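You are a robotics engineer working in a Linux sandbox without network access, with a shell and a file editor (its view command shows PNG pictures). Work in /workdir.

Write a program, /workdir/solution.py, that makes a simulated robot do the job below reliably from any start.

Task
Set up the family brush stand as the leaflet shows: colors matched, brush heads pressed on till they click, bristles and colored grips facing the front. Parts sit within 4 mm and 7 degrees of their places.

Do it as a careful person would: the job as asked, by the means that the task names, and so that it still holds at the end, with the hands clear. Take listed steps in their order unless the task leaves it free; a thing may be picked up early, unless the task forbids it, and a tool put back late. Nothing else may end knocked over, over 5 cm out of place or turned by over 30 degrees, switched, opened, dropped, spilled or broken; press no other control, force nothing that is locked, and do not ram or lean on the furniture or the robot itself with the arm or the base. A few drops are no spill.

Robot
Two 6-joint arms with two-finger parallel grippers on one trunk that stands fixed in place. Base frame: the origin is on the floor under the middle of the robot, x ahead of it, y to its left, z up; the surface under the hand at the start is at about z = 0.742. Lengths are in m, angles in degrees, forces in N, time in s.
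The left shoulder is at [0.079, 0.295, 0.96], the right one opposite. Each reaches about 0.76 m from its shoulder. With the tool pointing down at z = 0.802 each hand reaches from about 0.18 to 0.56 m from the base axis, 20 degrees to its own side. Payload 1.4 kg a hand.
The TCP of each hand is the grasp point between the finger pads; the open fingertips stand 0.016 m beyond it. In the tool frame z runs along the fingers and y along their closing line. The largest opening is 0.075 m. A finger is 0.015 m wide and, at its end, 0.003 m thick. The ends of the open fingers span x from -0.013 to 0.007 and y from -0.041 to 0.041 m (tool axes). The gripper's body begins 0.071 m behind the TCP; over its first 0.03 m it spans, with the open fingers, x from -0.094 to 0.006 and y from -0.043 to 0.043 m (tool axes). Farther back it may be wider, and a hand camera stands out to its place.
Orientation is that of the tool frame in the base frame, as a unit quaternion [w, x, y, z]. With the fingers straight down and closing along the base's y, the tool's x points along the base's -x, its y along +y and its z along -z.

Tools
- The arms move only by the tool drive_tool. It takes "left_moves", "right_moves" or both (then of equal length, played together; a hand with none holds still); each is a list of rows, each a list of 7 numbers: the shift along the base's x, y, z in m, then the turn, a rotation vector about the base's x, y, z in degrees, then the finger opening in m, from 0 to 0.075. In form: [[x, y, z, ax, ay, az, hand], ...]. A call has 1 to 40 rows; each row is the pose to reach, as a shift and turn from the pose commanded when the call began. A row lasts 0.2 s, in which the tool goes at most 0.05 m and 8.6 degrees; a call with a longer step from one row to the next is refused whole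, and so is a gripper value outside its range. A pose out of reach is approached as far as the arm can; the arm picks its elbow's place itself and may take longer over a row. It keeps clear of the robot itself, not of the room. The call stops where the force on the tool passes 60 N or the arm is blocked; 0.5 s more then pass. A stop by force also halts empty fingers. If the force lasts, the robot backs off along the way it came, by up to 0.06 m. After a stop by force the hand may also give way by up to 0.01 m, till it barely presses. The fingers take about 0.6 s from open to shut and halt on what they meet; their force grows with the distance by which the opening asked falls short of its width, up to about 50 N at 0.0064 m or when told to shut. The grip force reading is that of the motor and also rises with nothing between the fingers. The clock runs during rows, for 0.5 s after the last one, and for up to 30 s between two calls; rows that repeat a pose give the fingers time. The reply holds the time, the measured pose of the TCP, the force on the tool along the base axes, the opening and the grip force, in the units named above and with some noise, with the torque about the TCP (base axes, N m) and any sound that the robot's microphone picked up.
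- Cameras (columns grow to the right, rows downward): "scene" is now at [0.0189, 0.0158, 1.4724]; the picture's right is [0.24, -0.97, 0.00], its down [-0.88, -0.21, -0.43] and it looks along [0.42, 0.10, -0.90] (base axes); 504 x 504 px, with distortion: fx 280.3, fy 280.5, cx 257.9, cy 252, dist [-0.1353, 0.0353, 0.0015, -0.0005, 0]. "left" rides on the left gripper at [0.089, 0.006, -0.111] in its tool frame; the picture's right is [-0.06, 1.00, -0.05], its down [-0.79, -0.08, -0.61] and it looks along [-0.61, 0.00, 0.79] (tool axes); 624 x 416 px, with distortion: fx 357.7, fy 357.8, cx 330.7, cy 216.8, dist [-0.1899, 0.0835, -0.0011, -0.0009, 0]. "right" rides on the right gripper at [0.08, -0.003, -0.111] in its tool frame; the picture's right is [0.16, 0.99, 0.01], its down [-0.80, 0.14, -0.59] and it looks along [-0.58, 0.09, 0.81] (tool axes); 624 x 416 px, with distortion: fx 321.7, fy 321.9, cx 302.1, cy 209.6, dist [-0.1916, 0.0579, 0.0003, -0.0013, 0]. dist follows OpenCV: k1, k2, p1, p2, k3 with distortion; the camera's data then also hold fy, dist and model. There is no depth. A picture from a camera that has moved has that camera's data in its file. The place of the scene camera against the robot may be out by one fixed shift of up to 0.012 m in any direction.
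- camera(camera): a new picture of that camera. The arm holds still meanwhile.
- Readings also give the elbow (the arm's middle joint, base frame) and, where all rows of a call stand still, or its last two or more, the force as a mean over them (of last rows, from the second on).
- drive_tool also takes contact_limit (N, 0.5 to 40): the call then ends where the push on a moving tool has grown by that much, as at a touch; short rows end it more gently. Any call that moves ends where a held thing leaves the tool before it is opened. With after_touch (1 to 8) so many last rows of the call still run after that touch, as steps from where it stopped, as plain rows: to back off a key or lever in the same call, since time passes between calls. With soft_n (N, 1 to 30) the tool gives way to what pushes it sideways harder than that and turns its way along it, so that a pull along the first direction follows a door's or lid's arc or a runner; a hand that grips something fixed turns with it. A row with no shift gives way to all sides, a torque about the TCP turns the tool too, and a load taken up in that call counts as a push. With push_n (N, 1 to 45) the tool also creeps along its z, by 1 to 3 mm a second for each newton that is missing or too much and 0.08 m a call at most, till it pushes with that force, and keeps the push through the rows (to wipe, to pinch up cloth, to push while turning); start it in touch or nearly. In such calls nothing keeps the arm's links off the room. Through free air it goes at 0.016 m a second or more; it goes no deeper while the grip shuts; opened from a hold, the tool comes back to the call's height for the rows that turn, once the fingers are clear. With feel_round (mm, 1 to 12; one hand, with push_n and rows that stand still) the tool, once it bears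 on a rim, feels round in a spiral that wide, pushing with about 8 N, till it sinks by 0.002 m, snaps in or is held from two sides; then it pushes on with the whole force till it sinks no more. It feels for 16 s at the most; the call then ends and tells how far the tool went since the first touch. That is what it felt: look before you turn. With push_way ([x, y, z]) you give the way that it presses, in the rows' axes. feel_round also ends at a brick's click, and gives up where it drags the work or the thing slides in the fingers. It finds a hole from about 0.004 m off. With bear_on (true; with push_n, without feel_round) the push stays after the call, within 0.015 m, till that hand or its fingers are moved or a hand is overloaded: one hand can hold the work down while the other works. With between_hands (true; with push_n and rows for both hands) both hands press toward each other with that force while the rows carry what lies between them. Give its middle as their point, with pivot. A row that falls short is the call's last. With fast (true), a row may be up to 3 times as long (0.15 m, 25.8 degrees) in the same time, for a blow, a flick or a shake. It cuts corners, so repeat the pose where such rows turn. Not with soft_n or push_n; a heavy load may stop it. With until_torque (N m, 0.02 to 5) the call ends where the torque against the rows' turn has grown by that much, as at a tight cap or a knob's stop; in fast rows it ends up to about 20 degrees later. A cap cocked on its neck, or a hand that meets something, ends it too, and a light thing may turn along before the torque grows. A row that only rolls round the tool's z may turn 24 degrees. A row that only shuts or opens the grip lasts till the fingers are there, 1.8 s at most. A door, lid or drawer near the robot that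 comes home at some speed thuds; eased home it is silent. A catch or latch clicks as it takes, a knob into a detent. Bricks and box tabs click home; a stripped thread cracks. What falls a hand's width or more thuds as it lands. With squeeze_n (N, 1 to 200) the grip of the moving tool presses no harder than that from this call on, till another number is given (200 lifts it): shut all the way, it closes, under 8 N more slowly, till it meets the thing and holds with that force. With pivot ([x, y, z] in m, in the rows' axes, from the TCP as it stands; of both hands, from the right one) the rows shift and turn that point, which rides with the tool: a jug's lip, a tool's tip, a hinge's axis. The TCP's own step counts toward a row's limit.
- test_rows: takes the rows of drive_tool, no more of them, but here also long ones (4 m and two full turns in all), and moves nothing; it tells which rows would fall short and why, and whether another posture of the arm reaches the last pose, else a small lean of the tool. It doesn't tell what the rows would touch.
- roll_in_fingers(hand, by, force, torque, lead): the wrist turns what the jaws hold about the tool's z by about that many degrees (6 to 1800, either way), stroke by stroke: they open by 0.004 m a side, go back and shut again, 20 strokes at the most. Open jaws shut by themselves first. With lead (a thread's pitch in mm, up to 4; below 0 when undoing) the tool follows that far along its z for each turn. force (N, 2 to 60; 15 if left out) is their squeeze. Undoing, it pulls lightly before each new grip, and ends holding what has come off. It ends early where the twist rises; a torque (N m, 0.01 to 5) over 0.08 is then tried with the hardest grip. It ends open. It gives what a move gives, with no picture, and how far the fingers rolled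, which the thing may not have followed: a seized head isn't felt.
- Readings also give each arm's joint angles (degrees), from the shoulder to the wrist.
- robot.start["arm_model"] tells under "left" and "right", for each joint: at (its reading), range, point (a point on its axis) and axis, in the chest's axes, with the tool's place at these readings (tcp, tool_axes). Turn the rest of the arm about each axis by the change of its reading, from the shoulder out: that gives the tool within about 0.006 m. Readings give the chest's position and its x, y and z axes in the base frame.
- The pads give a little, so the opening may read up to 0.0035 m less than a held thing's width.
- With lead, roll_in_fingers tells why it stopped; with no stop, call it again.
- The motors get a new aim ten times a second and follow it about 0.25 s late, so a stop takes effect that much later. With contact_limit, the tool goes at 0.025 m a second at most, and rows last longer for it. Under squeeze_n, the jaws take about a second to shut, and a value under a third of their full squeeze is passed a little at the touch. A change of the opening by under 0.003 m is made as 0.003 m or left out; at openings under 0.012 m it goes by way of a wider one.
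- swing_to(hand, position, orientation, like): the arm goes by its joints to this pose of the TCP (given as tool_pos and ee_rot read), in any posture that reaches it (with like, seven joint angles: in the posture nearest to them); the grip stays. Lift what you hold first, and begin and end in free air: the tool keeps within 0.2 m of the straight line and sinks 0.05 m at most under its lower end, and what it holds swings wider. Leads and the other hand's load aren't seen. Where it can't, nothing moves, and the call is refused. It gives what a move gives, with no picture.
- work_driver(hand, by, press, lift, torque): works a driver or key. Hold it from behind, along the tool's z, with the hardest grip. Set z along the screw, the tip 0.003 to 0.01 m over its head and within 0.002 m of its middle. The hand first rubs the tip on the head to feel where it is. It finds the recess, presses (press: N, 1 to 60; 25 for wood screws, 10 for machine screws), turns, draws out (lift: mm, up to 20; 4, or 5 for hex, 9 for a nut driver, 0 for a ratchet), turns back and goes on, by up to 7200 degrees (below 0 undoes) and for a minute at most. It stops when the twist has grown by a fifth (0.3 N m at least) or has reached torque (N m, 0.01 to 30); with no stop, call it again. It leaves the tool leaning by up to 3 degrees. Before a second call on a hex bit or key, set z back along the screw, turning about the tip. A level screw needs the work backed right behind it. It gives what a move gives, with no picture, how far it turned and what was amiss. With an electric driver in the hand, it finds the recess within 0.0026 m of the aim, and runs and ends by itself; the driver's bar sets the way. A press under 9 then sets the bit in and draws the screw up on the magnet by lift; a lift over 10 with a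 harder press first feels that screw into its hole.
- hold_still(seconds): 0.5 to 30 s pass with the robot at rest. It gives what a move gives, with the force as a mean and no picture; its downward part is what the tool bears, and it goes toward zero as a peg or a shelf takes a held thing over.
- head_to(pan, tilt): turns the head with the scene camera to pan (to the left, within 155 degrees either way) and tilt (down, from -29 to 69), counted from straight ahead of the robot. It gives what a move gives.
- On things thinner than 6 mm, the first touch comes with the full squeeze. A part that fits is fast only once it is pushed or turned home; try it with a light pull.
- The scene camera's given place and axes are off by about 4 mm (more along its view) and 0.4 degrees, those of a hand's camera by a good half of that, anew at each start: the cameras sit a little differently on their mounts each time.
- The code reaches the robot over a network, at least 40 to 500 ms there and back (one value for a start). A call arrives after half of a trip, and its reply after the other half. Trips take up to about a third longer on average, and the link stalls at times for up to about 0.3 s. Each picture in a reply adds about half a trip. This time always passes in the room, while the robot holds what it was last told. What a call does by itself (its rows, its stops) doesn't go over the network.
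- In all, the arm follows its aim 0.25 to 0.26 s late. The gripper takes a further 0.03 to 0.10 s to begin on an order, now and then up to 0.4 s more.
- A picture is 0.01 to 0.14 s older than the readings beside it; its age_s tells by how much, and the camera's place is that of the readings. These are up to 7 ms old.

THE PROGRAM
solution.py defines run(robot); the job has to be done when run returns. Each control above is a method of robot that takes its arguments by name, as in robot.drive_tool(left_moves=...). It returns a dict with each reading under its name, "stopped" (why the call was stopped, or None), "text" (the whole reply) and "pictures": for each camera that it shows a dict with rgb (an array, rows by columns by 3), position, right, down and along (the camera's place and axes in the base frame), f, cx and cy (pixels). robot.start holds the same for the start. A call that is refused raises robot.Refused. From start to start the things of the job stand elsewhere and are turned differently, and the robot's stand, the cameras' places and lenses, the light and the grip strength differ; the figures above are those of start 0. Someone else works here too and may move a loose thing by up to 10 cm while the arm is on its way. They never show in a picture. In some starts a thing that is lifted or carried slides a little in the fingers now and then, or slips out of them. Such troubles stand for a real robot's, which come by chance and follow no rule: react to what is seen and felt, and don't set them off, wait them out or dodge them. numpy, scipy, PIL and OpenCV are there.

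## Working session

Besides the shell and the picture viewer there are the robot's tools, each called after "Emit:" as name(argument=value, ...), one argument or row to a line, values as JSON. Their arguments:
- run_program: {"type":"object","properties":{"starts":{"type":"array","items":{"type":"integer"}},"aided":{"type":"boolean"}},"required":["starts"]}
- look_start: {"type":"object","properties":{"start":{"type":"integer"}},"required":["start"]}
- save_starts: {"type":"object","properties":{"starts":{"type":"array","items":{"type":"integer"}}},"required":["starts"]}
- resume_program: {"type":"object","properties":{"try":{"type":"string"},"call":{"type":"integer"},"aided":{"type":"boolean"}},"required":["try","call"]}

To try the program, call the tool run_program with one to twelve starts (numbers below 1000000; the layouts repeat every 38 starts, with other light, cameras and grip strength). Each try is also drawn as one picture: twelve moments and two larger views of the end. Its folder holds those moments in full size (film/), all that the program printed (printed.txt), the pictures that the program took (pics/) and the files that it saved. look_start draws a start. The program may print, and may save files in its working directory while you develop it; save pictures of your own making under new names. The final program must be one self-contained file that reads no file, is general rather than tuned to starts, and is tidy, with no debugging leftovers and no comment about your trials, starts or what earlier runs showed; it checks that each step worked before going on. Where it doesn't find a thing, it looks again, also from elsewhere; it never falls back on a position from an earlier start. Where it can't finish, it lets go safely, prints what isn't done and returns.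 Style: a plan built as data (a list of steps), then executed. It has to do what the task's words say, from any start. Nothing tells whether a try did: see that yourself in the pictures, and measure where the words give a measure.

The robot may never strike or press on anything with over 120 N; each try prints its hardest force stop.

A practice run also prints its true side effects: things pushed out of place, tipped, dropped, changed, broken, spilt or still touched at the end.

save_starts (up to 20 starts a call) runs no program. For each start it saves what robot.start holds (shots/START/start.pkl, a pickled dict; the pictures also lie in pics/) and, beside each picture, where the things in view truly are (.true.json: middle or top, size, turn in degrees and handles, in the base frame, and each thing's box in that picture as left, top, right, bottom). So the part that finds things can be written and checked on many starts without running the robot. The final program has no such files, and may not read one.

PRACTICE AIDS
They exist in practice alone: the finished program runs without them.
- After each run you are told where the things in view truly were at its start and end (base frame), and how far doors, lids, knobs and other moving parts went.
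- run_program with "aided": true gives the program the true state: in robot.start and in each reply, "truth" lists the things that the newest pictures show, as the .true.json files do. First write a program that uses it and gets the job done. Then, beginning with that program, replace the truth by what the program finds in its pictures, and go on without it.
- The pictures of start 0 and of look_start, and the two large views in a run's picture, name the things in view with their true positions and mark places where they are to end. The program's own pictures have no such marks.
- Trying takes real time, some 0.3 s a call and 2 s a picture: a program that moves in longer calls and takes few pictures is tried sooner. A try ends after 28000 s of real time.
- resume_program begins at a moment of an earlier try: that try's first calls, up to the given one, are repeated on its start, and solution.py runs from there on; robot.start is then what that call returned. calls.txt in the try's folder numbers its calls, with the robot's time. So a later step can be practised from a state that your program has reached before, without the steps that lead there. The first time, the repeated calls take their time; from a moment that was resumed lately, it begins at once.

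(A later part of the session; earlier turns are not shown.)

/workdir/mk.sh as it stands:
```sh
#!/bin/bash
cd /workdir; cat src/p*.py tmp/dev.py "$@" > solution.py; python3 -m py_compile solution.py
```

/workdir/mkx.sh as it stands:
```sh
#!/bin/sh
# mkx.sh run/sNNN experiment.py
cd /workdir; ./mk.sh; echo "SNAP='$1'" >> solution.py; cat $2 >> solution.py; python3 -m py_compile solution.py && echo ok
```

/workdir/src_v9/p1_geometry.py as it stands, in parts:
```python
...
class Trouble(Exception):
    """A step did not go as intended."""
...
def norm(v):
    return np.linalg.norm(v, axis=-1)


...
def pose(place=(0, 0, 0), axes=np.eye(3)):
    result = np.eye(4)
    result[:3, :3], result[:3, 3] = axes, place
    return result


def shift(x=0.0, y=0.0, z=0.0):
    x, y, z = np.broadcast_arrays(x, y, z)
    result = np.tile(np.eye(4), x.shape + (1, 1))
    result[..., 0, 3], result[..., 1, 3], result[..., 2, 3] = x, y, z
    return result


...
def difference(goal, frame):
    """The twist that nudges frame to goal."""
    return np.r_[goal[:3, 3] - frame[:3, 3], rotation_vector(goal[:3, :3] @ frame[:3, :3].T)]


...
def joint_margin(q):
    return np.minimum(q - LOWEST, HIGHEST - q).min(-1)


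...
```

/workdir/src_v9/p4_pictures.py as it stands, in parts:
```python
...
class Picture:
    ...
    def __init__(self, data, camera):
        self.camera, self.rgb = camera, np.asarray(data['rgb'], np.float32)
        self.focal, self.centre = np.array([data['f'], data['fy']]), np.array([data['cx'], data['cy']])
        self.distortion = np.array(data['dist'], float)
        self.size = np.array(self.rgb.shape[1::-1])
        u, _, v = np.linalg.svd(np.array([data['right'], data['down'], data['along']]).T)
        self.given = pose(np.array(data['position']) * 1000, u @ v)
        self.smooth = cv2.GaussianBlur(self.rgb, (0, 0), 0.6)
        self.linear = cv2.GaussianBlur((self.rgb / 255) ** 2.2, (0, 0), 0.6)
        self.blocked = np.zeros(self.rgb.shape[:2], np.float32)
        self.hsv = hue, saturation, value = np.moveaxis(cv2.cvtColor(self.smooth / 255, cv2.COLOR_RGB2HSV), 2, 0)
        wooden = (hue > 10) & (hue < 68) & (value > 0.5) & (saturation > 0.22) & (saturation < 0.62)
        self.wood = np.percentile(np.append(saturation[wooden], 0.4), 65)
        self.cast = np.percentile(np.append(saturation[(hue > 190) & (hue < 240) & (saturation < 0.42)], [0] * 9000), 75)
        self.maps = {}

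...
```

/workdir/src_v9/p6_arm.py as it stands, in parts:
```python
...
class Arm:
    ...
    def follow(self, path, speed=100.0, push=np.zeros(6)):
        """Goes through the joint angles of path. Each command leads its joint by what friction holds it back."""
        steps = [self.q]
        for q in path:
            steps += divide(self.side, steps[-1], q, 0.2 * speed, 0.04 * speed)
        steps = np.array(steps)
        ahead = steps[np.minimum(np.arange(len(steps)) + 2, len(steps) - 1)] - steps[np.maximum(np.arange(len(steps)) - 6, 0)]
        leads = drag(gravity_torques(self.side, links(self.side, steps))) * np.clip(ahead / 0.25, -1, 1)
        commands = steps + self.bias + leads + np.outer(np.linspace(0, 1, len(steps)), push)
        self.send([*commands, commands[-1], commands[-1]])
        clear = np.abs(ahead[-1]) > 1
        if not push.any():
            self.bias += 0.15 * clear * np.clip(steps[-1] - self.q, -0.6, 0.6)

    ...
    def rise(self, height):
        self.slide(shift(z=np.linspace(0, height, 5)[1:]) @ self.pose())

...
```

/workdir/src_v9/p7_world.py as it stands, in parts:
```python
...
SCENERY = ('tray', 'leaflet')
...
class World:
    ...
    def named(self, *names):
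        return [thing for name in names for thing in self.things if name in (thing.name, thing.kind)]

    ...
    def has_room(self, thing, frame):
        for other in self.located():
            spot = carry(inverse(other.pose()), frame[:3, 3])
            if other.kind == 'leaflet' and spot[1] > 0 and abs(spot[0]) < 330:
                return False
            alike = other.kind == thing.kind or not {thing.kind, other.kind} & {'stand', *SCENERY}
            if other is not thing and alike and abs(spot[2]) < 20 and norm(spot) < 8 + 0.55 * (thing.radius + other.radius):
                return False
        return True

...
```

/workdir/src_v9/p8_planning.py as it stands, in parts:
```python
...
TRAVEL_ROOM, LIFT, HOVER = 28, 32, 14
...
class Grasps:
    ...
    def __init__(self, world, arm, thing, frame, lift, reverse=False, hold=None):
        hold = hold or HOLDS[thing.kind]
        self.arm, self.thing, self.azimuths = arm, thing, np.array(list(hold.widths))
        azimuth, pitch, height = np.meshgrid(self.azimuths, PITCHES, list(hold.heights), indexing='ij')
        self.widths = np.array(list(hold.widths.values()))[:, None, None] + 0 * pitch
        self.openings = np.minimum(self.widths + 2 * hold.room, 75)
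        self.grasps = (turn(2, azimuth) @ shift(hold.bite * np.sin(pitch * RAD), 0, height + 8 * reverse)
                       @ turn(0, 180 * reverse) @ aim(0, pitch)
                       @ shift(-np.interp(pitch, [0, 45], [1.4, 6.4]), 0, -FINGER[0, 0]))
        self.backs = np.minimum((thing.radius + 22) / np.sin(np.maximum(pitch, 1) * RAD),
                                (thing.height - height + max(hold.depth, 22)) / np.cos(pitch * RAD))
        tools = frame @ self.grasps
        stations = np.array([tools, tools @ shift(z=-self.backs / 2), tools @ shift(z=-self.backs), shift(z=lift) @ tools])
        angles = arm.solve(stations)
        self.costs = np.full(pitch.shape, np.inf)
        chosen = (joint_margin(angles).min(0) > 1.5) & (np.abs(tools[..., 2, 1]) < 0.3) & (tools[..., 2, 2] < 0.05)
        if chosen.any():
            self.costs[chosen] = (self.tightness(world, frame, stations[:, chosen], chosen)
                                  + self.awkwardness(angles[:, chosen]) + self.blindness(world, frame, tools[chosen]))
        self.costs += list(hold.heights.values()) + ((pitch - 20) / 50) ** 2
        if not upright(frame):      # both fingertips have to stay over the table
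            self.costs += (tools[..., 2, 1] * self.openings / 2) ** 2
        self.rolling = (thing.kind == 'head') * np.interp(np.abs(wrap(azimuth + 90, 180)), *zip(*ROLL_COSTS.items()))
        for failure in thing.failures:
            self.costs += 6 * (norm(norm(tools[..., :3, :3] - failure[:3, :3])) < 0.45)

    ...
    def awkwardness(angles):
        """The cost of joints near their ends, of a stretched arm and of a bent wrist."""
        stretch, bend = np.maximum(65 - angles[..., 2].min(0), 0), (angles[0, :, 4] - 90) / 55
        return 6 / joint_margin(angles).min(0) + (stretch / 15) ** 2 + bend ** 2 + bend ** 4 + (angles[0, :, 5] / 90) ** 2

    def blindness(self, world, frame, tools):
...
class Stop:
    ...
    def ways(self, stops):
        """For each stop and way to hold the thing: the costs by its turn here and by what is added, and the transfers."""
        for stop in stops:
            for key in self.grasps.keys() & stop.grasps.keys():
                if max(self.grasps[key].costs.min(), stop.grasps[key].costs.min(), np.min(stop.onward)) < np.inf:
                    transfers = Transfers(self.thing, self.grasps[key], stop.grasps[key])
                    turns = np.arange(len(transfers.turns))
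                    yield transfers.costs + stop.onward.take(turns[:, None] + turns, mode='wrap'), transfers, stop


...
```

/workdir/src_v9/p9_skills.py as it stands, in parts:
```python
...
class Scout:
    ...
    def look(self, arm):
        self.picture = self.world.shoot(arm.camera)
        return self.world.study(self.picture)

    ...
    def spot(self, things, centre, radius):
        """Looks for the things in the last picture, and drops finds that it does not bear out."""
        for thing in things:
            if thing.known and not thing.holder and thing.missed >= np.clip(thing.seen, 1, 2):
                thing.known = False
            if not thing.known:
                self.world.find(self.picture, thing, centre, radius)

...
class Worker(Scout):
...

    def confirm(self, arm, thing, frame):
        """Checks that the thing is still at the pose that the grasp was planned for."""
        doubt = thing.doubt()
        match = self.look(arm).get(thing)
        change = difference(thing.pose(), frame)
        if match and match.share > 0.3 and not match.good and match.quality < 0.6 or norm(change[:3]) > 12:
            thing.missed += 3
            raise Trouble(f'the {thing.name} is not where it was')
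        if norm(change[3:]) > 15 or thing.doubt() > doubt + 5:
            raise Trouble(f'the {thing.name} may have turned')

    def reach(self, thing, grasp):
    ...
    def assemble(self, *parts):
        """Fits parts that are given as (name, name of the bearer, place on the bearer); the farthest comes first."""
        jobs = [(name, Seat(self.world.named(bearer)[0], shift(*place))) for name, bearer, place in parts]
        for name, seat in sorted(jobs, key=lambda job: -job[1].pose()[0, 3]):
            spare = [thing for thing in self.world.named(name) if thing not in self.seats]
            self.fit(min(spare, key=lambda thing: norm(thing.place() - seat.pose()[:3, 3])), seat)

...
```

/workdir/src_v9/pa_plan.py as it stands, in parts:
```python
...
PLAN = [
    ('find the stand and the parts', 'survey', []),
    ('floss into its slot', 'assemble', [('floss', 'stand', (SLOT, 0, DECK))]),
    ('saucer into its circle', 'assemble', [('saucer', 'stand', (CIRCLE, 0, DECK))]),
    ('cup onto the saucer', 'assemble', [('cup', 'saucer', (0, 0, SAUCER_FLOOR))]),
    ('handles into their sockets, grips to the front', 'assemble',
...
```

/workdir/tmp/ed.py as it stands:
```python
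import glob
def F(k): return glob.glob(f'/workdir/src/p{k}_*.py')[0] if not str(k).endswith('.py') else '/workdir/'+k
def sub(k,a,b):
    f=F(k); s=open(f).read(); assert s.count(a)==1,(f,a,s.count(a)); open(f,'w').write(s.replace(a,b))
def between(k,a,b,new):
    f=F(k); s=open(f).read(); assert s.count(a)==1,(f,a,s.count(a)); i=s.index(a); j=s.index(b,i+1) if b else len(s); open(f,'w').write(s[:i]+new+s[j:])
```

```bash
cd /workdir/tmp && cat > e.py <<'E'
from ed import *
between('9','    def confirm(self, arm, thing, frame):','        if match and match.share > 0.3 and not match.good','''    def confirm(self, arm, thing, frame):
        """Checks that the thing and its neighbours are still where they were when the grasp was planned."""
        doubt, matches = thing.doubt(), self.look(arm)
        for other, match in matches.items():
            loose = other is not thing and not other.holder and other.kind not in SCENERY
            if loose and not match.good and match.quality < 0.25 and match.count > 60 and match.share > 0.5:
                other.missed += 3
                arm.rise(LIFT)
                raise Trouble(f'the {other.name} is not where it was')
        match, change = matches.get(thing), difference(thing.pose(), frame)
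''')
sub('4','''        self.cast = np.percentile(np.append(saturation[(hue > 190) & (hue < 240) & (saturation < 0.42)], [0] * 9000), 75)
''','''        bluish = (hue > 190) & (hue < 240) & (saturation < 0.42)
        self.cast = np.percentile(np.append(saturation[bluish], [0] * 9000), 75)
''')
sub('6','''        steps = np.array(steps)
        ahead = steps[np.minimum(np.arange(len(steps)) + 2, len(steps) - 1)] - steps[np.maximum(np.arange(len(steps)) - 6, 0)]
''','''        steps, index = np.array(steps), np.arange(len(steps))
        ahead = steps.take(index + 2, 0, mode='clip') - steps.take(index - 6, 0, mode='clip')
''')
sub('7','''            if other is not thing and alike and abs(spot[2]) < 20 and norm(spot) < 8 + 0.55 * (thing.radius + other.radius):
''','''            overlaps = abs(spot[2]) < 20 and norm(spot) < 8 + 0.55 * (thing.radius + other.radius)
            if other is not thing and alike and overlaps:
''')
sub('8','''        stations = np.array([tools, tools @ shift(z=-self.backs / 2), tools @ shift(z=-self.backs), shift(z=lift) @ tools])
''','''        stations = np.array([tools @ shift(z=-part * self.backs) for part in (0, 0.5, 1)] + [shift(z=lift) @ tools])
''')
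sub('8','''        stretch, bend = np.maximum(65 - angles[..., 2].min(0), 0), (angles[0, :, 4] - 90) / 55
        return 6 / joint_margin(angles).min(0) + (stretch / 15) ** 2 + bend ** 2 + bend ** 4 + (angles[0, :, 5] / 90) ** 2
''','''        stretch, bend = np.maximum(65 - angles[..., 2].min(0), 0) / 15, (angles[0, :, 4] - 90) / 55
        return 6 / joint_margin(angles).min(0) + stretch ** 2 + bend ** 2 + bend ** 4 + (angles[0, :, 5] / 90) ** 2
''')
sub('8','"""For each stop and way to hold the thing: the costs by its turn here and by what is added, and the transfers."""','"""For each stop and way to hold the thing: the costs by its turn here and the added turn, and the transfers."""')
E
python3 e.py && cd .. && awk 'length>120 {print FILENAME": "FNR": "length}' src/p*.py; cat > tmp/x1.py <<'E'
def experiment(robot):
    w=K.world; floss=w.named('floss')[0]; K.focus=[floss]; arm=w.arms['left']
    try: K.confirm(arm,floss,floss.pose())
    except Trouble as e: print('T',e)
    K.assemble(*PLAN[1][2])
E
./mkx.sh 052_start62/s031 tmp/x1.py
```

```text
ok
```

Emit:
resume_program(
  try="052_start62",
  call=30,
  aided=true,
)

```text
start 62: the program ran to its end; ended at 172 s after 44 calls; force stops 0; side effects: none; picture: runs/053_start62/film.png
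truly, at the start (base frame, m): family brush stand middle [0.425, 0.189, 0.771], turned 158.0 degrees; pink toothbrush handle middle [0.424, 0.529, 0.838], turned 51.0 degrees; pink ring middle [0.498, -0.198, 0.754], turned -156.0 degrees; blue toothbrush handle middle [0.416, 0.41, 0.838], turned 142.0 degrees; blue ring middle [0.388, -0.031, 0.758], turned 38.0 degrees; green toothbrush handle middle [0.42, 0.47, 0.838], turned -61.0 degrees; green ring middle [0.335, -0.17, 0.758], turned -128.0 degrees; floss box middle [0.367, 0.526, 0.777], turned -150.0 degrees; gray drip saucer middle [0.348, -0.107, 0.761], turned 118.0 degrees; yellow rinsing cup middle [0.309, 0.427, 0.794], turned -83.0 degrees; brush head middle [0.476, -0.001, 0.791], turned -100.0 degrees; brush head middle [0.44, -0.094, 0.791], turned -101.0 degrees; brush head middle [0.474, -0.119, 0.791], turned -86.0 degrees; handle tray middle [0.355, 0.474, 0.758], turned -94.0 degrees; brush head tray middle [0.404, -0.088, 0.762], turned -84.0 degrees
truly, at the end (base frame, m): family brush stand middle [0.425, 0.189, 0.771], turned 158.0 degrees; pink toothbrush handle middle [0.424, 0.529, 0.838], turned 51.0 degrees; pink ring middle [0.498, -0.198, 0.754], turned -156.0 degrees; blue toothbrush handle middle [0.416, 0.41, 0.838], turned 142.0 degrees; blue ring middle [0.388, -0.031, 0.758], turned 38.0 degrees; green toothbrush handle middle [0.42, 0.47, 0.838], turned -61.0 degrees; green ring middle [0.335, -0.17, 0.758], turned -128.0 degrees; floss box middle [0.388, 0.203, 0.797], turned 158.0 degrees; gray drip saucer middle [0.348, -0.107, 0.761], turned 118.0 degrees; yellow rinsing cup middle [0.361, 0.472, 0.794], turned -78.0 degrees; brush head middle [0.476, -0.001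, 0.791], turned -100.0 degrees; brush head middle [0.44, -0.094, 0.791], turned -101.0 degrees; brush head middle [0.474, -0.119, 0.791], turned -86.0 degrees; handle tray middle [0.355, 0.474, 0.758], turned -94.0 degrees; brush head tray middle [0.404, -0.088, 0.762], turned -84.0 degrees; toothbrush leaflet middle [0.748, 0.142, 0.882], turned -70.0 degrees
```

```bash
cd /workdir && rm -f runs/04[0-7]_*/s*.pkl && du -sh runs && ./mk.sh && tail -5 solution.py | cut -c1-100 && grep -c SNAP= solution.py
```

```text
9.1G	runs
    for t,(p,h,*_) in zip(w.things,d['things']):
        if h in w.arms: t.holder=w.arms[h]; t.holder.held=t
        elif h is not None: t.holder=w.things[h]
    if k:
        k.seats={w.things[t]:Seat(w.things[b],o) for t,(b,o) in d['seats'].items()}; k.parked={w.arm
0
```

Emit:
run_program(
  starts=[63,65,66,67,72,73,74,76,77,78,79,80],
  aided=true,
)

```text
start 63: the program ran to its end; ended at 1210 s after 702 calls; force stops 0; side effects: none; picture: runs/054_start63/film.png
truly, at the start (base frame, m): family brush stand middle [0.527, 0.076, 0.755], turned -130.0 degrees; pink toothbrush handle middle [0.534, 0.358, 0.822], turned 174.0 degrees; pink ring middle [0.44, -0.259, 0.742], turned 108.0 degrees; blue toothbrush handle middle [0.53, 0.418, 0.822], turned -147.0 degrees; blue ring middle [0.501, -0.159, 0.742], turned -31.0 degrees; green toothbrush handle middle [0.539, 0.298, 0.822], turned -29.0 degrees; green ring middle [0.464, -0.214, 0.742], turned 88.0 degrees; floss box middle [0.379, 0.382, 0.761], turned 1.0 degrees; gray drip saucer middle [0.414, -0.152, 0.746], turned 83.0 degrees; yellow rinsing cup middle [0.424, 0.319, 0.778], turned -81.0 degrees; brush head middle [0.546, -0.139,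 0.775], turned -128.0 degrees; brush head middle [0.545, -0.208, 0.779], turned -72.0 degrees; brush head middle [0.518, -0.279, 0.775], turned -101.0 degrees; handle tray middle [0.47, 0.353, 0.742], turned -85.0 degrees; brush head tray middle [0.484, -0.19, 0.746], turned -106.0 degrees
truly, at the end (base frame, m): family brush stand middle [0.527, 0.076, 0.755], turned -130.0 degrees; pink toothbrush handle middle [0.599, 0.161, 0.842], turned -130.0 degrees; pink ring middle [0.599, 0.162, 0.9], turned 145.0 degrees; blue toothbrush handle middle [0.565, 0.122, 0.842], turned -131.0 degrees; blue ring middle [0.566, 0.122, 0.9], turned -1.0 degrees; green toothbrush handle middle [0.532, 0.082, 0.842], turned -129.0 degrees; green ring middle [0.531, 0.082, 0.9], turned 120.0 degrees; floss box middle [0.502, 0.045, 0.781], turned -130.0 degrees; gray drip saucer middle [0.46, -0.003, 0.766], turned 124.0 degrees; yellow rinsing cup middle [0.459, -0.002, 0.802], turned -114.0 degrees; brush head middle [0.598, 0.162, 0.941], turned -130.0 degrees; brush head middle [0.564, 0.123, 0.941], turned -131.0 degrees; brush head middle [0.531, 0.083, 0.941], turned -130.0 degrees; handle tray middle [0.469, 0.353, 0.742], turned -86.0 degrees; brush head tray middle [0.485, -0.191, 0.746], turned -106.0 degrees

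start 65: the program ran to its end; ended at 1872 s after 881 calls; force stops 0; side effects: none; picture: runs/054_start65/film.png
truly, at the start (base frame, m): family brush stand middle [0.455, 0.065, 0.762], turned 161.0 degrees; pink toothbrush handle middle [0.484, 0.32, 0.829], turned 91.0 degrees; pink ring middle [0.413, -0.343, 0.745], turned 44.0 degrees; blue toothbrush handle middle [0.493, 0.379, 0.829], turned 65.0 degrees; blue ring middle [0.315, -0.238, 0.749], turned 170.0 degrees; green toothbrush handle middle [0.475, 0.261, 0.829], turned -15.0 degrees; green ring middle [0.349, -0.147, 0.749], turned 154.0 degrees; floss box middle [0.349, 0.392, 0.768], turned 167.0 degrees; gray drip saucer middle [0.291, -0.18, 0.752], turned -149.0 degrees; yellow rinsing cup middle [0.38, 0.309, 0.785], turned 64.0 degrees; brush head middle [0.409, -0.148, 0.782], turned -78.0 degrees; brush head middle [0.406, -0.2, 0.782], turned -121.0 degrees; brush head middle [0.403, -0.252, 0.782], turned -87.0 degrees; brush head tray middle [0.364, -0.199, 0.753], turned -95.0 degrees; handle tray middle [0.42, 0.33, 0.749], turned -98.0 degrees; toothbrush leaflet middle [0.738, -0.007, 0.874], turned -88.0 degrees
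truly, at the end (base frame, m): family brush stand middle [0.455, 0.065, 0.762], turned 161.0 degrees; pink toothbrush handle middle [0.561, 0.028, 0.849], turned 161.0 degrees; blue toothbrush handle middle [0.511, 0.045, 0.849], turned 161.0 degrees; green toothbrush handle middle [0.462, 0.062, 0.849], turned 159.0 degrees; green ring middle [0.462, 0.062, 0.907], turned -157.0 degrees; floss box middle [0.417, 0.079, 0.788], turned 160.0 degrees; gray drip saucer middle [0.356, 0.099, 0.772], turned 7.0 degrees; yellow rinsing cup middle [0.357, 0.099, 0.809], turned 36.0 degrees; brush head middle [0.561, 0.029, 0.948], turned 160.0 degrees; brush head middle [0.512, 0.046, 0.948], turned 159.0 degrees; brush head middle [0.462, 0.064, 0.948], turned 162.0 degrees; handle tray middle [0.42, 0.33, 0.749], turned -98.0 degrees; brush head tray middle [0.366, -0.2, 0.753], turned -95.0 degrees; blue pajama top middle [0.607, 0.6, 0.771], its own corners (two of the hem, then the upper outer ends) [[0.632, 0.608, 0.753], [0.61, 0.618, 0.742], [0.55, 0.69, 0.742], [0.63, 0.499, 0.757]], the middle of its top edge [0.555, 0.584, 0.742], 22% lying open

start 66: the program ran to its end; ended at 1901 s after 808 calls; force stops 0; side effects: none; picture: runs/054_start66/film.png
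truly, at the start (base frame, m): family brush stand middle [0.52, 0.056, 0.763], turned 174.0 degrees; pink toothbrush handle middle [0.532, 0.233, 0.83], turned 116.0 degrees; pink ring middle [0.483, -0.306, 0.75], turned 119.0 degrees; blue toothbrush handle middle [0.562, 0.349, 0.83], turned -114.0 degrees; blue ring middle [0.46, -0.182, 0.75], turned -22.0 degrees; green toothbrush handle middle [0.547, 0.291, 0.83], turned -92.0 degrees; green ring middle [0.405, -0.328, 0.75], turned -117.0 degrees; floss box middle [0.556, 0.439, 0.765], turned -61.0 degrees; gray drip saucer middle [0.425, -0.258, 0.754], turned -89.0 degrees; yellow rinsing cup middle [0.42, 0.27, 0.786], turned 134.0 degrees; brush head middle [0.534, -0.18, 0.787], turned -109.0 degrees; brush head middle [0.544, -0.255, 0.783], turned -71.0 degrees; brush head middle [0.551, -0.289, 0.783], turned -59.0 degrees; handle tray middle [0.484, 0.307, 0.75], turned -104.0 degrees; brush head tray middle [0.475, -0.246, 0.754], turned -85.0 degrees
truly, at the end (base frame, m): family brush stand middle [0.52, 0.056, 0.763], turned 174.0 degrees; pink toothbrush handle middle [0.631, 0.045, 0.85], turned 174.0 degrees; blue toothbrush handle middle [0.58, 0.05, 0.85], turned 173.0 degrees; green toothbrush handle middle [0.528, 0.055, 0.85], turned 174.0 degrees; green ring middle [0.528, 0.056, 0.908], turned -17.0 degrees; floss box middle [0.48, 0.06, 0.789], turned 175.0 degrees; gray drip saucer middle [0.416, 0.065, 0.774], turned -70.0 degrees; yellow rinsing cup middle [0.416, 0.065, 0.81], turned 105.0 degrees; brush head middle [0.631, 0.046, 0.95], turned 174.0 degrees; brush head middle [0.58, 0.051, 0.949], turned 173.0 degrees; brush head middle [0.528, 0.057, 0.949], turned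 171.0 degrees; handle tray middle [0.482, 0.306, 0.75], turned -104.0 degrees; brush head tray middle [0.475, -0.245, 0.754], turned -85.0 degrees

start 67: the program ran to its end; ended at 1402 s after 607 calls; force stops 0; side effects: none; picture: runs/054_start67/film.png
truly, at the start (base frame, m): family brush stand middle [0.454, 0.006, 0.77], turned -32.0 degrees; pink toothbrush handle middle [0.528, 0.341, 0.837], turned -20.0 degrees; pink ring middle [0.329, -0.322, 0.757], turned 15.0 degrees; blue toothbrush handle middle [0.508, 0.223, 0.837], turned 62.0 degrees; blue ring middle [0.263, -0.307, 0.757], turned 106.0 degrees; green toothbrush handle middle [0.518, 0.282, 0.837], turned 123.0 degrees; green ring middle [0.396, -0.206, 0.757], turned -35.0 degrees; floss box middle [0.457, 0.439, 0.772], turned -57.0 degrees; gray drip saucer middle [0.327, -0.209, 0.761], turned 104.0 degrees; yellow rinsing cup middle [0.407, 0.239, 0.794], turned 88.0 degrees; brush head middle [0.437, -0.195, 0.79], turned -91.0 degrees; brush head middle [0.423, -0.277, 0.794], turned -74.0 degrees; brush head middle [0.383, -0.342, 0.79], turned -115.0 degrees; brush head tray middle [0.361, -0.259, 0.761], turned -105.0 degrees; handle tray middle [0.454, 0.293, 0.757], turned -100.0 degrees; blue pajama top middle [0.637, 0.551, 0.779], its own corners (two of the hem, then the upper outer ends) [[0.663, 0.558, 0.761], [0.641, 0.569, 0.751], [0.585, 0.644, 0.751], [0.655, 0.449, 0.765]], the middle of its top edge [0.585, 0.537, 0.751], 22% lying open
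truly, at the end (base frame, m): family brush stand middle [0.453, 0.006, 0.77], turned -32.0 degrees; pink toothbrush handle middle [0.359, 0.066, 0.857], turned -30.0 degrees; pink ring middle [0.36, 0.066, 0.915], turned 9.0 degrees; blue toothbrush handle middle [0.402, 0.038, 0.857], turned -34.0 degrees; blue ring middle [0.402, 0.038, 0.915], turned 127.0 degrees; green toothbrush handle middle [0.446, 0.011, 0.857], turned -32.0 degrees; green ring middle [0.447, 0.011, 0.915], turned -6.0 degrees; floss box middle [0.488, -0.015, 0.796], turned -33.0 degrees; gray drip saucer middle [0.541, -0.05, 0.781], turned 68.0 degrees; yellow rinsing cup middle [0.54, -0.049, 0.818], turned 62.0 degrees; brush head middle [0.446, 0.009, 0.956], turned -30.0 degrees; brush head middle [0.401, 0.037, 0.956], turned -33.0 degrees; brush head middle [0.358, 0.065, 0.956], turned -32.0 degrees; brush head tray middle [0.365, -0.262, 0.761], turned -105.0 degrees; handle tray middle [0.454, 0.292, 0.757], turned -99.0 degrees; blue pajama top middle [0.637, 0.551, 0.779], its own corners (two of the hem, then the upper outer ends) [[0.663, 0.558, 0.761], [0.641, 0.569, 0.751], [0.585, 0.644, 0.751], [0.655, 0.449, 0.765]], the middle of its top edge [0.585, 0.537, 0.751], 22% lying open

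start 72: the program ran to its end; ended at 989 s after 543 calls; force stops 1, the hardest at 60 N; side effects: none; picture: runs/054_start72/film.png
truly, at the start (base frame, m): family brush stand middle [0.427, 0.012, 0.758], turned -47.0 degrees; pink toothbrush handle middle [0.4, 0.233, 0.825], turned -116.0 degrees; pink ring middle [0.386, -0.194, 0.745], turned -14.0 degrees; blue toothbrush handle middle [0.408, 0.353, 0.825], turned 22.0 degrees; blue ring middle [0.365, -0.266, 0.745], turned -78.0 degrees; green toothbrush handle middle [0.404, 0.293, 0.825], turned 121.0 degrees; green ring middle [0.349, -0.382, 0.741], turned 144.0 degrees; floss box middle [0.332, 0.357, 0.764], turned -39.0 degrees; gray drip saucer middle [0.321, -0.22, 0.749], turned -36.0 degrees; yellow rinsing cup middle [0.308, 0.266, 0.781], turned 8.0 degrees; brush head middle [0.45, -0.207, 0.778], turned -91.0 degrees; brush head middle [0.446, -0.253, 0.782], turned -88.0 degrees; brush head middle [0.448, -0.313, 0.782], turned -88.0 degrees; handle tray middle [0.339, 0.297, 0.745], turned -94.0 degrees; brush head tray middle [0.383, -0.255, 0.749], turned -88.0 degrees; toothbrush leaflet middle [0.713, 0.069, 0.87], turned -97.0 degrees
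truly, at the end (base frame, m): family brush stand middle [0.427, 0.012, 0.758], turned -47.0 degrees; pink toothbrush handle middle [0.35, 0.094, 0.845], turned -46.0 degrees; pink ring middle [0.35, 0.094, 0.903], turned 20.0 degrees; blue toothbrush handle middle [0.386, 0.056, 0.845], turned -47.0 degrees; blue ring middle [0.386, 0.057, 0.903], turned -36.0 degrees; green toothbrush handle middle [0.422, 0.018, 0.845], turned -47.0 degrees; green ring middle [0.422, 0.018, 0.903], turned -92.0 degrees; floss box middle [0.455, -0.017, 0.784], turned -47.0 degrees; gray drip saucer middle [0.498, -0.064, 0.769], turned -74.0 degrees; yellow rinsing cup middle [0.498, -0.064, 0.805], turned -30.0 degrees; brush head middle [0.421, 0.017, 0.944], turned -47.0 degrees; brush head middle [0.385, 0.055, 0.944], turned -48.0 degrees; brush head middle [0.349, 0.093, 0.944], turned -46.0 degrees; handle tray middle [0.339, 0.297, 0.745], turned -94.0 degrees; brush head tray middle [0.383, -0.255, 0.749], turned -88.0 degrees; blue pajama top middle [0.509, 0.58, 0.767], its own corners (two of the hem, then the upper outer ends) [[0.533, 0.592, 0.749], [0.509, 0.599, 0.739], [0.44, 0.662, 0.738], [0.546, 0.483, 0.753]], the middle of its top edge [0.46, 0.557, 0.739], 22% lying open

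start 73: the program ran to its end; ended at 1612 s after 742 calls; force stops 0; side effects: none; picture: runs/054_start73/film.png
truly, at the start (base frame, m): family brush stand middle [0.568, 0.119, 0.755], turned 1.0 degrees; pink toothbrush handle middle [0.517, 0.412, 0.822], turned 7.0 degrees; pink ring middle [0.531, -0.261, 0.738], turned -136.0 degrees; blue toothbrush handle middle [0.509, 0.352, 0.822], turned -38.0 degrees; blue ring middle [0.493, -0.071, 0.742], turned -112.0 degrees; green toothbrush handle middle [0.525, 0.471, 0.822], turned -33.0 degrees; green ring middle [0.442, -0.259, 0.738], turned 141.0 degrees; floss box middle [0.394, 0.497, 0.761], turned 102.0 degrees; gray drip saucer middle [0.481, -0.17, 0.745], turned -102.0 degrees; yellow rinsing cup middle [0.432, 0.375, 0.778], turned 179.0 degrees; brush head middle [0.545, -0.093, 0.774], turned -116.0 degrees; brush head middle [0.554, -0.138, 0.778], turned -97.0 degrees; brush head middle [0.547, -0.198, 0.778], turned -97.0 degrees; handle tray middle [0.453, 0.42, 0.742], turned -97.0 degrees; brush head tray middle [0.491, -0.131, 0.746], turned -97.0 degrees
truly, at the end (base frame, m): family brush stand middle [0.568, 0.119, 0.755], turned 1.0 degrees; pink toothbrush handle middle [0.457, 0.117, 0.842], turned 3.0 degrees; blue toothbrush handle middle [0.507, 0.118, 0.842], turned 1.0 degrees; blue ring middle [0.508, 0.117, 0.9], turned -86.0 degrees; green toothbrush handle middle [0.56, 0.119, 0.842], turned 0.0 degrees; green ring middle [0.56, 0.118, 0.9], turned -157.0 degrees; floss box middle [0.608, 0.119, 0.781], turned 1.0 degrees; gray drip saucer middle [0.671, 0.121, 0.765], turned -60.0 degrees; yellow rinsing cup middle [0.671, 0.122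, 0.802], turned 142.0 degrees; brush head middle [0.56, 0.117, 0.94], turned 2.0 degrees; brush head middle [0.507, 0.116, 0.94], turned 0.0 degrees; brush head middle [0.457, 0.115, 0.94], turned 2.0 degrees; handle tray middle [0.451, 0.42, 0.742], turned -97.0 degrees

start 74: the program ran to its end; ended at 1559 s after 718 calls; force stops 0; side effects: none; picture: runs/054_start74/film.png
truly, at the start (base frame, m): family brush stand middle [0.55, 0.025, 0.766], turned 57.0 degrees; pink toothbrush handle middle [0.496, 0.296, 0.833], turned -103.0 degrees; pink ring middle [0.382, -0.309, 0.753], turned 137.0 degrees; blue toothbrush handle middle [0.497, 0.236, 0.833], turned 153.0 degrees; green toothbrush handle middle [0.494, 0.356, 0.833], turned 172.0 degrees; green ring middle [0.495, -0.209, 0.753], turned -21.0 degrees; floss box middle [0.455, 0.434, 0.768], turned 158.0 degrees; gray drip saucer middle [0.431, -0.26, 0.756], turned -84.0 degrees; yellow rinsing cup middle [0.373, 0.257, 0.789], turned -42.0 degrees; brush head middle [0.557, -0.206, 0.79], turned -100.0 degrees; brush head middle [0.546, -0.265, 0.79], turned -100.0 degrees; brush head middle [0.537, -0.309, 0.786], turned -97.0 degrees; handle tray middle [0.431, 0.295, 0.753], turned -89.0 degrees; brush head tray middle [0.483, -0.253, 0.757], turned -100.0 degrees
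truly, at the end (base frame, m): family brush stand middle [0.55, 0.025, 0.766], turned 57.0 degrees; pink toothbrush handle middle [0.489, -0.07, 0.853], turned 58.0 degrees; blue toothbrush handle middle [0.516, -0.025, 0.853], turned 55.0 degrees; blue ring middle [0.517, -0.025, 0.911], turned -151.0 degrees; green toothbrush handle middle [0.545, 0.018, 0.853], turned 59.0 degrees; green ring middle [0.546, 0.018, 0.911], turned -7.0 degrees; floss box middle [0.572, 0.058, 0.792], turned 57.0 degrees; gray drip saucer middle [0.607, 0.111, 0.776], turned -96.0 degrees; yellow rinsing cup middle [0.607, 0.112, 0.813], turned -60.0 degrees; brush head middle [0.547, 0.017, 0.952], turned 57.0 degrees; brush head middle [0.518, -0.026, 0.952], turned 61.0 degrees; brush head middle [0.49, -0.071, 0.952], turned 58.0 degrees; handle tray middle [0.427, 0.294, 0.753], turned -89.0 degrees; brush head tray middle [0.485, -0.253, 0.757], turned -101.0 degrees

start 76: the program ran to its end; ended at 1186 s after 645 calls; force stops 0; side effects: none; picture: runs/054_start76/film.png
truly, at the start (base frame, m): family brush stand middle [0.48, 0.104, 0.763], turned -88.0 degrees; pink toothbrush handle middle [0.41, 0.433, 0.83], turned 68.0 degrees; pink ring middle [0.416, -0.157, 0.75], turned 30.0 degrees; blue toothbrush handle middle [0.417, 0.373, 0.83], turned 4.0 degrees; blue ring middle [0.455, -0.221, 0.75], turned 125.0 degrees; green toothbrush handle middle [0.423, 0.314, 0.83], turned 24.0 degrees; green ring middle [0.41, -0.222, 0.75], turned -144.0 degrees; floss box middle [0.35, 0.494, 0.765], turned -61.0 degrees; gray drip saucer middle [0.332, -0.185, 0.753], turned -151.0 degrees; yellow rinsing cup middle [0.312, 0.346,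 0.786], turned 98.0 degrees; brush head middle [0.478, -0.116, 0.783], turned -92.0 degrees; brush head middle [0.476, -0.174, 0.783], turned -89.0 degrees; brush head middle [0.469, -0.257, 0.783], turned -103.0 degrees; handle tray middle [0.352, 0.366, 0.75], turned -84.0 degrees; brush head tray middle [0.399, -0.187, 0.754], turned -98.0 degrees; toothbrush leaflet middle [0.739, 0.13, 0.874], turned -80.0 degrees
truly, at the end (base frame, m): family brush stand middle [0.48, 0.104, 0.763], turned -88.0 degrees; pink toothbrush handle middle [0.476, 0.217, 0.85], turned -88.0 degrees; pink ring middle [0.477, 0.216, 0.908], turned 67.0 degrees; blue toothbrush handle middle [0.478, 0.164, 0.85], turned -88.0 degrees; blue ring middle [0.478, 0.164, 0.908], turned -175.0 degrees; green toothbrush handle middle [0.479, 0.112, 0.85], turned -88.0 degrees; green ring middle [0.479, 0.112, 0.908], turned -111.0 degrees; floss box middle [0.481, 0.065, 0.789], turned -88.0 degrees; gray drip saucer middle [0.484, 0.0, 0.773], turned -102.0 degrees; yellow rinsing cup middle [0.484, 0.001, 0.81], turned 17.0 degrees; brush head middle [0.478, 0.112, 0.949], turned -85.0 degrees; brush head middle [0.476, 0.164, 0.949], turned -86.0 degrees; brush head middle [0.474, 0.216, 0.948], turned -87.0 degrees; handle tray middle [0.35, 0.366, 0.75], turned -84.0 degrees; blue pajama top middle [0.516, 0.641, 0.771], its own corners (two of the hem, then the upper outer ends) [[0.54, 0.653, 0.754], [0.516, 0.659, 0.743], [0.445, 0.72, 0.743], [0.556, 0.545, 0.757]], the middle of its top edge [0.468, 0.616, 0.743], 22% lying open; brush head tray middle [0.399, -0.193, 0.754], turned -98.0 degrees

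start 77: the program ran to its end; ended at 1432 s after 778 calls; force stops 0; side effects: none; picture: runs/054_start77/film.png
truly, at the start (base frame, m): family brush stand middle [0.565, 0.154, 0.755], turned -89.0 degrees; pink toothbrush handle middle [0.506, 0.475, 0.822], turned -59.0 degrees; pink ring middle [0.481, -0.152, 0.742], turned -152.0 degrees; blue toothbrush handle middle [0.515, 0.416, 0.822], turned -123.0 degrees; blue ring middle [0.489, -0.09, 0.742], turned -52.0 degrees; green toothbrush handle middle [0.525, 0.357, 0.822], turned -24.0 degrees; green ring middle [0.493, -0.248, 0.742], turned -63.0 degrees; floss box middle [0.421, 0.442, 0.761], turned -123.0 degrees; gray drip saucer middle [0.428, -0.16, 0.746], turned 7.0 degrees; yellow rinsing cup middle [0.408, 0.385, 0.778], turned 22.0 degrees; brush head middle [0.545, -0.121, 0.779], turned -97.0 degrees; brush head middle [0.538, -0.181, 0.779], turned -64.0 degrees; brush head middle [0.524, -0.228, 0.775], turned -109.0 degrees; handle tray middle [0.451, 0.406, 0.742], turned -81.0 degrees; brush head tray middle [0.475, -0.173, 0.746], turned -97.0 degrees
truly, at the end (base frame, m): family brush stand middle [0.565, 0.154, 0.755], turned -89.0 degrees; pink toothbrush handle middle [0.562, 0.267, 0.842], turned -89.0 degrees; blue toothbrush handle middle [0.564, 0.215, 0.842], turned -88.0 degrees; green toothbrush handle middle [0.564, 0.163, 0.842], turned -88.0 degrees; green ring middle [0.564, 0.163, 0.9], turned -63.0 degrees; floss box middle [0.566, 0.114, 0.781], turned -89.0 degrees; gray drip saucer middle [0.566, 0.051, 0.766], turned 26.0 degrees; yellow rinsing cup middle [0.566, 0.052, 0.802], turned -13.0 degrees; brush head middle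 [0.563, 0.163, 0.941], turned -92.0 degrees; brush head middle [0.562, 0.215, 0.941], turned -91.0 degrees; brush head middle [0.561, 0.267, 0.941], turned -89.0 degrees; handle tray middle [0.451, 0.406, 0.742], turned -81.0 degrees; brush head tray middle [0.476, -0.177, 0.746], turned -96.0 degrees

start 78: the program ran to its end; ended at 1318 s after 668 calls; force stops 0; side effects: none; picture: runs/054_start78/film.png
truly, at the start (base frame, m): family brush stand middle [0.498, 0.17, 0.761], turned -8.0 degrees; pink toothbrush handle middle [0.497, 0.281, 0.828], turned 111.0 degrees; pink ring middle [0.346, -0.332, 0.744], turned 26.0 degrees; blue toothbrush handle middle [0.518, 0.399, 0.828], turned -121.0 degrees; blue ring middle [0.375, -0.129, 0.748], turned -12.0 degrees; green toothbrush handle middle [0.507, 0.34, 0.828], turned 75.0 degrees; green ring middle [0.402, -0.343, 0.744], turned 107.0 degrees; floss box middle [0.431, 0.407, 0.767], turned -98.0 degrees; gray drip saucer middle [0.296, -0.227, 0.751], turned 167.0 degrees; yellow rinsing cup middle [0.386, 0.322, 0.784], turned 47.0 degrees; brush head middle [0.433, -0.158, 0.784], turned -153.0 degrees; brush head middle [0.423, -0.217, 0.784], turned -152.0 degrees; brush head middle [0.384, -0.275, 0.78], turned -117.0 degrees; brush head tray middle [0.36, -0.208, 0.752], turned -99.0 degrees; handle tray middle [0.443, 0.352, 0.748], turned -100.0 degrees
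truly, at the end (base frame, m): family brush stand middle [0.498, 0.17, 0.761], turned -8.0 degrees; pink toothbrush handle middle [0.387, 0.185, 0.848], turned -9.0 degrees; blue toothbrush handle middle [0.438, 0.178, 0.848], turned -9.0 degrees; blue ring middle [0.439, 0.178, 0.906], turned 69.0 degrees; green toothbrush handle middle [0.491, 0.172, 0.848], turned -9.0 degrees; green ring middle [0.491, 0.172, 0.906], turned 103.0 degrees; floss box middle [0.538, 0.165, 0.787], turned 172.0 degrees; gray drip saucer middle [0.601, 0.156, 0.771], turned -170.0 degrees; yellow rinsing cup middle [0.6, 0.156, 0.808], turned 32.0 degrees; brush head middle [0.491, 0.17, 0.946], turned -7.0 degrees; brush head middle [0.438, 0.176, 0.946], turned -7.0 degrees; brush head middle [0.387, 0.184, 0.947], turned -9.0 degrees; handle tray middle [0.443, 0.352, 0.748], turned -100.0 degrees; brush head tray middle [0.363, -0.21, 0.752], turned -100.0 degrees

start 79: the program ran to its end; ended at 1323 s after 661 calls; force stops 0; side effects: none; picture: runs/054_start79/film.png
truly, at the start (base frame, m): family brush stand middle [0.538, -0.041, 0.752], turned 13.0 degrees; pink toothbrush handle middle [0.552, 0.27, 0.819], turned 0.0 degrees; pink ring middle [0.463, -0.34, 0.739], turned 26.0 degrees; blue toothbrush handle middle [0.544, 0.21, 0.819], turned -4.0 degrees; blue ring middle [0.454, -0.282, 0.739], turned -74.0 degrees; green toothbrush handle middle [0.536, 0.151, 0.819], turned -12.0 degrees; green ring middle [0.363, -0.445, 0.735], turned 25.0 degrees; floss box middle [0.427, 0.259, 0.758], turned 87.0 degrees; gray drip saucer middle [0.363, -0.366, 0.742], turned -54.0 degrees; yellow rinsing cup middle [0.452, 0.162, 0.775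], turned -145.0 degrees; brush head middle [0.533, -0.264, 0.772], turned -96.0 degrees; brush head middle [0.496, -0.325, 0.772], turned -80.0 degrees; brush head middle [0.517, -0.392, 0.772], turned -93.0 degrees; brush head tray middle [0.447, -0.334, 0.743], turned -98.0 degrees; handle tray middle [0.48, 0.219, 0.739], turned -98.0 degrees
truly, at the end (base frame, m): family brush stand middle [0.538, -0.041, 0.752], turned 13.0 degrees; pink toothbrush handle middle [0.428, -0.066, 0.839], turned 13.0 degrees; blue toothbrush handle middle [0.479, -0.055, 0.839], turned 12.0 degrees; blue ring middle [0.48, -0.054, 0.897], turned -19.0 degrees; green toothbrush handle middle [0.53, -0.043, 0.839], turned 12.0 degrees; green ring middle [0.53, -0.043, 0.897], turned 148.0 degrees; floss box middle [0.577, -0.032, 0.778], turned -167.0 degrees; gray drip saucer middle [0.639, -0.018, 0.762], turned -17.0 degrees; yellow rinsing cup middle [0.639, -0.018, 0.799], turned -159.0 degrees; brush head middle [0.53, -0.045, 0.938], turned 14.0 degrees; brush head middle [0.48, -0.056, 0.938], turned 14.0 degrees; brush head middle [0.429, -0.068, 0.938], turned 13.0 degrees; brush head tray middle [0.447, -0.334, 0.743], turned -98.0 degrees; handle tray middle [0.477, 0.22, 0.739], turned -98.0 degrees

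start 80: the program ran to its end; ended at 1994 s after 1063 calls; force stops 0; side effects: none; picture: runs/054_start80/film.png
truly, at the start (base frame, m): family brush stand middle [0.559, 0.076, 0.758], turned 160.0 degrees; pink toothbrush handle middle [0.513, 0.289, 0.825], turned 33.0 degrees; pink ring middle [0.423, -0.296, 0.745], turned 20.0 degrees; blue toothbrush handle middle [0.529, 0.408, 0.825], turned 11.0 degrees; blue ring middle [0.511, -0.172, 0.745], turned 54.0 degrees; green toothbrush handle middle [0.521, 0.348, 0.825], turned -19.0 degrees; green ring middle [0.469, -0.29, 0.745], turned 88.0 degrees; floss box middle [0.549, 0.481, 0.76], turned -72.0 degrees; gray drip saucer middle [0.444, -0.237, 0.749], turned -136.0 degrees; yellow rinsing cup middle [0.399, 0.324, 0.781], turned 9.0 degrees; brush head middle [0.534, -0.149, 0.778], turned -65.0 degrees; brush head middle [0.558, -0.237, 0.778], turned -87.0 degrees; brush head middle [0.576, -0.277, 0.782], turned -81.0 degrees; handle tray middle [0.457, 0.356, 0.745], turned -97.0 degrees; brush head tray middle [0.504, -0.228, 0.749], turned -81.0 degrees
truly, at the end (base frame, m): family brush stand middle [0.559, 0.076, 0.758], turned 160.0 degrees; pink toothbrush handle middle [0.663, 0.037, 0.845], turned 159.0 degrees; blue toothbrush handle middle [0.614, 0.055, 0.845], turned 162.0 degrees; green toothbrush handle middle [0.566, 0.073, 0.845], turned 160.0 degrees; green ring middle [0.566, 0.073, 0.903], turned 119.0 degrees; floss box middle [0.521, 0.09, 0.784], turned 160.0 degrees; gray drip saucer middle [0.461, 0.111, 0.769], turned -112.0 degrees; yellow rinsing cup middle [0.46, 0.112, 0.805], turned -25.0 degrees; brush head middle [0.664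, 0.038, 0.944], turned 160.0 degrees; brush head middle [0.615, 0.056, 0.944], turned 159.0 degrees; brush head middle [0.566, 0.074, 0.944], turned 161.0 degrees; handle tray middle [0.451, 0.356, 0.745], turned -98.0 degrees; brush head tray middle [0.509, -0.231, 0.749], turned -80.0 degrees
```

```bash
cd /workdir; python3 tmp/judge.py '054*' | cut -c1-260; N=40 python3 tmp/ev.py '054_*' | sed 's/D:[a-z]*[0-9]* | //g; s/## [0-9]* heard: snap | //g' | cut -c1-900
```

```text
054_start63 OK [2. 1.] snaps 3
054_start65 OK [1.5 2. ] snaps 3
054_start66 OK [2. 3.] snaps 3
054_start67 OK [2.1 2. ] snaps 3
054_start72 OK [1.1 1. ] snaps 3
054_start73 OK [1.5 2. ] snaps 3
054_start74 FAIL [98.3 34. ] snaps 3 brush head 98.3mm 34deg t9
054_start76 OK [1.2 3. ] snaps 3
054_start77 OK [2.1 3. ] snaps 3
054_start78 OK [1.6 1. ] snaps 3
054_start79 OK [0.9 1. ] snaps 3
054_start80 OK [1.5 2. ] snaps 3
== 054_start63
TROUBLE 355 the pink ring is not where it was grasp, grasp, reach, reach, confirm | BLOCKED 404 pink ring 7.0 for 0 | BLOCKED 443 blue ring 7.3 for 0 | D:c701
== 054_start65
BLOCKED 460 pink ring 6.5 for 0 | D:c880
== 054_start66
TROUBLE 140 the pink handle is not where it was grasp, grasp, reach, reach, confirm | TROUBLE 147 the pink handle is not where it was grasp, grasp, reach, reach, confirm | TROUBLE 153 the pink handle is not where it was grasp, grasp, reach, reach, confirm | BLOCKED 197 pink handle 17.3 for 10 | BLOCKED 225 pink handle 17.2 for 10 | BLOCKED 252 pink handle 17.3 for 10 | ## stopped 594 stopped in row 15 (left hand): the arm was blocked; the commanded pose is now the measured one | D:c807
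== 054_start67
MOVED head 362-370 [ 3. -2.  0.] | D:c606
== 054_start72
## stopped 490 stopped in row 15 (right hand): the force on the tool passed its limit at 60 N (the readings ar | D:c542
== 054_start73
TROUBLE 359 the blue ring is not where it was grasp, grasp, reach, reach, confirm | MOVED head 382-390 [-1. -7.  2.] | TROUBLE 579 the place is out of reach insert, insert, hover, travel, go, trace | D:c741
== 054_start74
TROUBLE 46 the place is out of reach insert, insert, bring, glide, line, trace | BLOCKED 57 floss 2.3 for -0.5 | MOVED handle 317-319 [-4. -1.  0.] | BLOCKED 486 pink ring 6.4 for 0 | D:c717
== 054_start76
MOVED head 297-305 [-2. -4.  0.] | BLOCKED 366 blue ring 5.5 for 0 | D:c644
== 054_start77
MOVED head 455-463 [ 4. -4.  1.] | BLOCKED 484 blue ring 7.2 for 0 | MOVED head 629-635 [-3.  0.  0.] | D:c777
== 054_start78
TROUBLE 88 the blue ring is not where it was grasp, grasp, reach, reach, confirm | TROUBLE 324 the place is out of reach insert, insert, hover, travel, go, trace | BLOCKED 455 pink ring 6.0 for 0 | MOVED head 494-496 [ 3. -2. -1.] | D:c667
== 054_start79
MOVED handle 291-293 [-3.  1.  0.] | D:c660
== 054_start80
MOVED handle 164-166 [-3.  2. -1.] | MOVED handle 400-402 [-3. -2.  0.] | MOVED head 487-495 [ 0. -3.  1.] | TROUBLE 565 the fingers do not get to the blue ring grasp, grasp, reach, reach | MOVED head 576-584 [ 3. -1. -1.] | BLOCKED 626 blue ring 3.0 for 0 | TROUBLE 747 the place is out of reach insert, insert, hover, travel, go, trace | ## stopped 812 stopped in row 15 (left hand): the arm was blocked; the commanded pose is now the measured one | MOVED head 942-944 [3. 0. 1.] | D:c1062
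```

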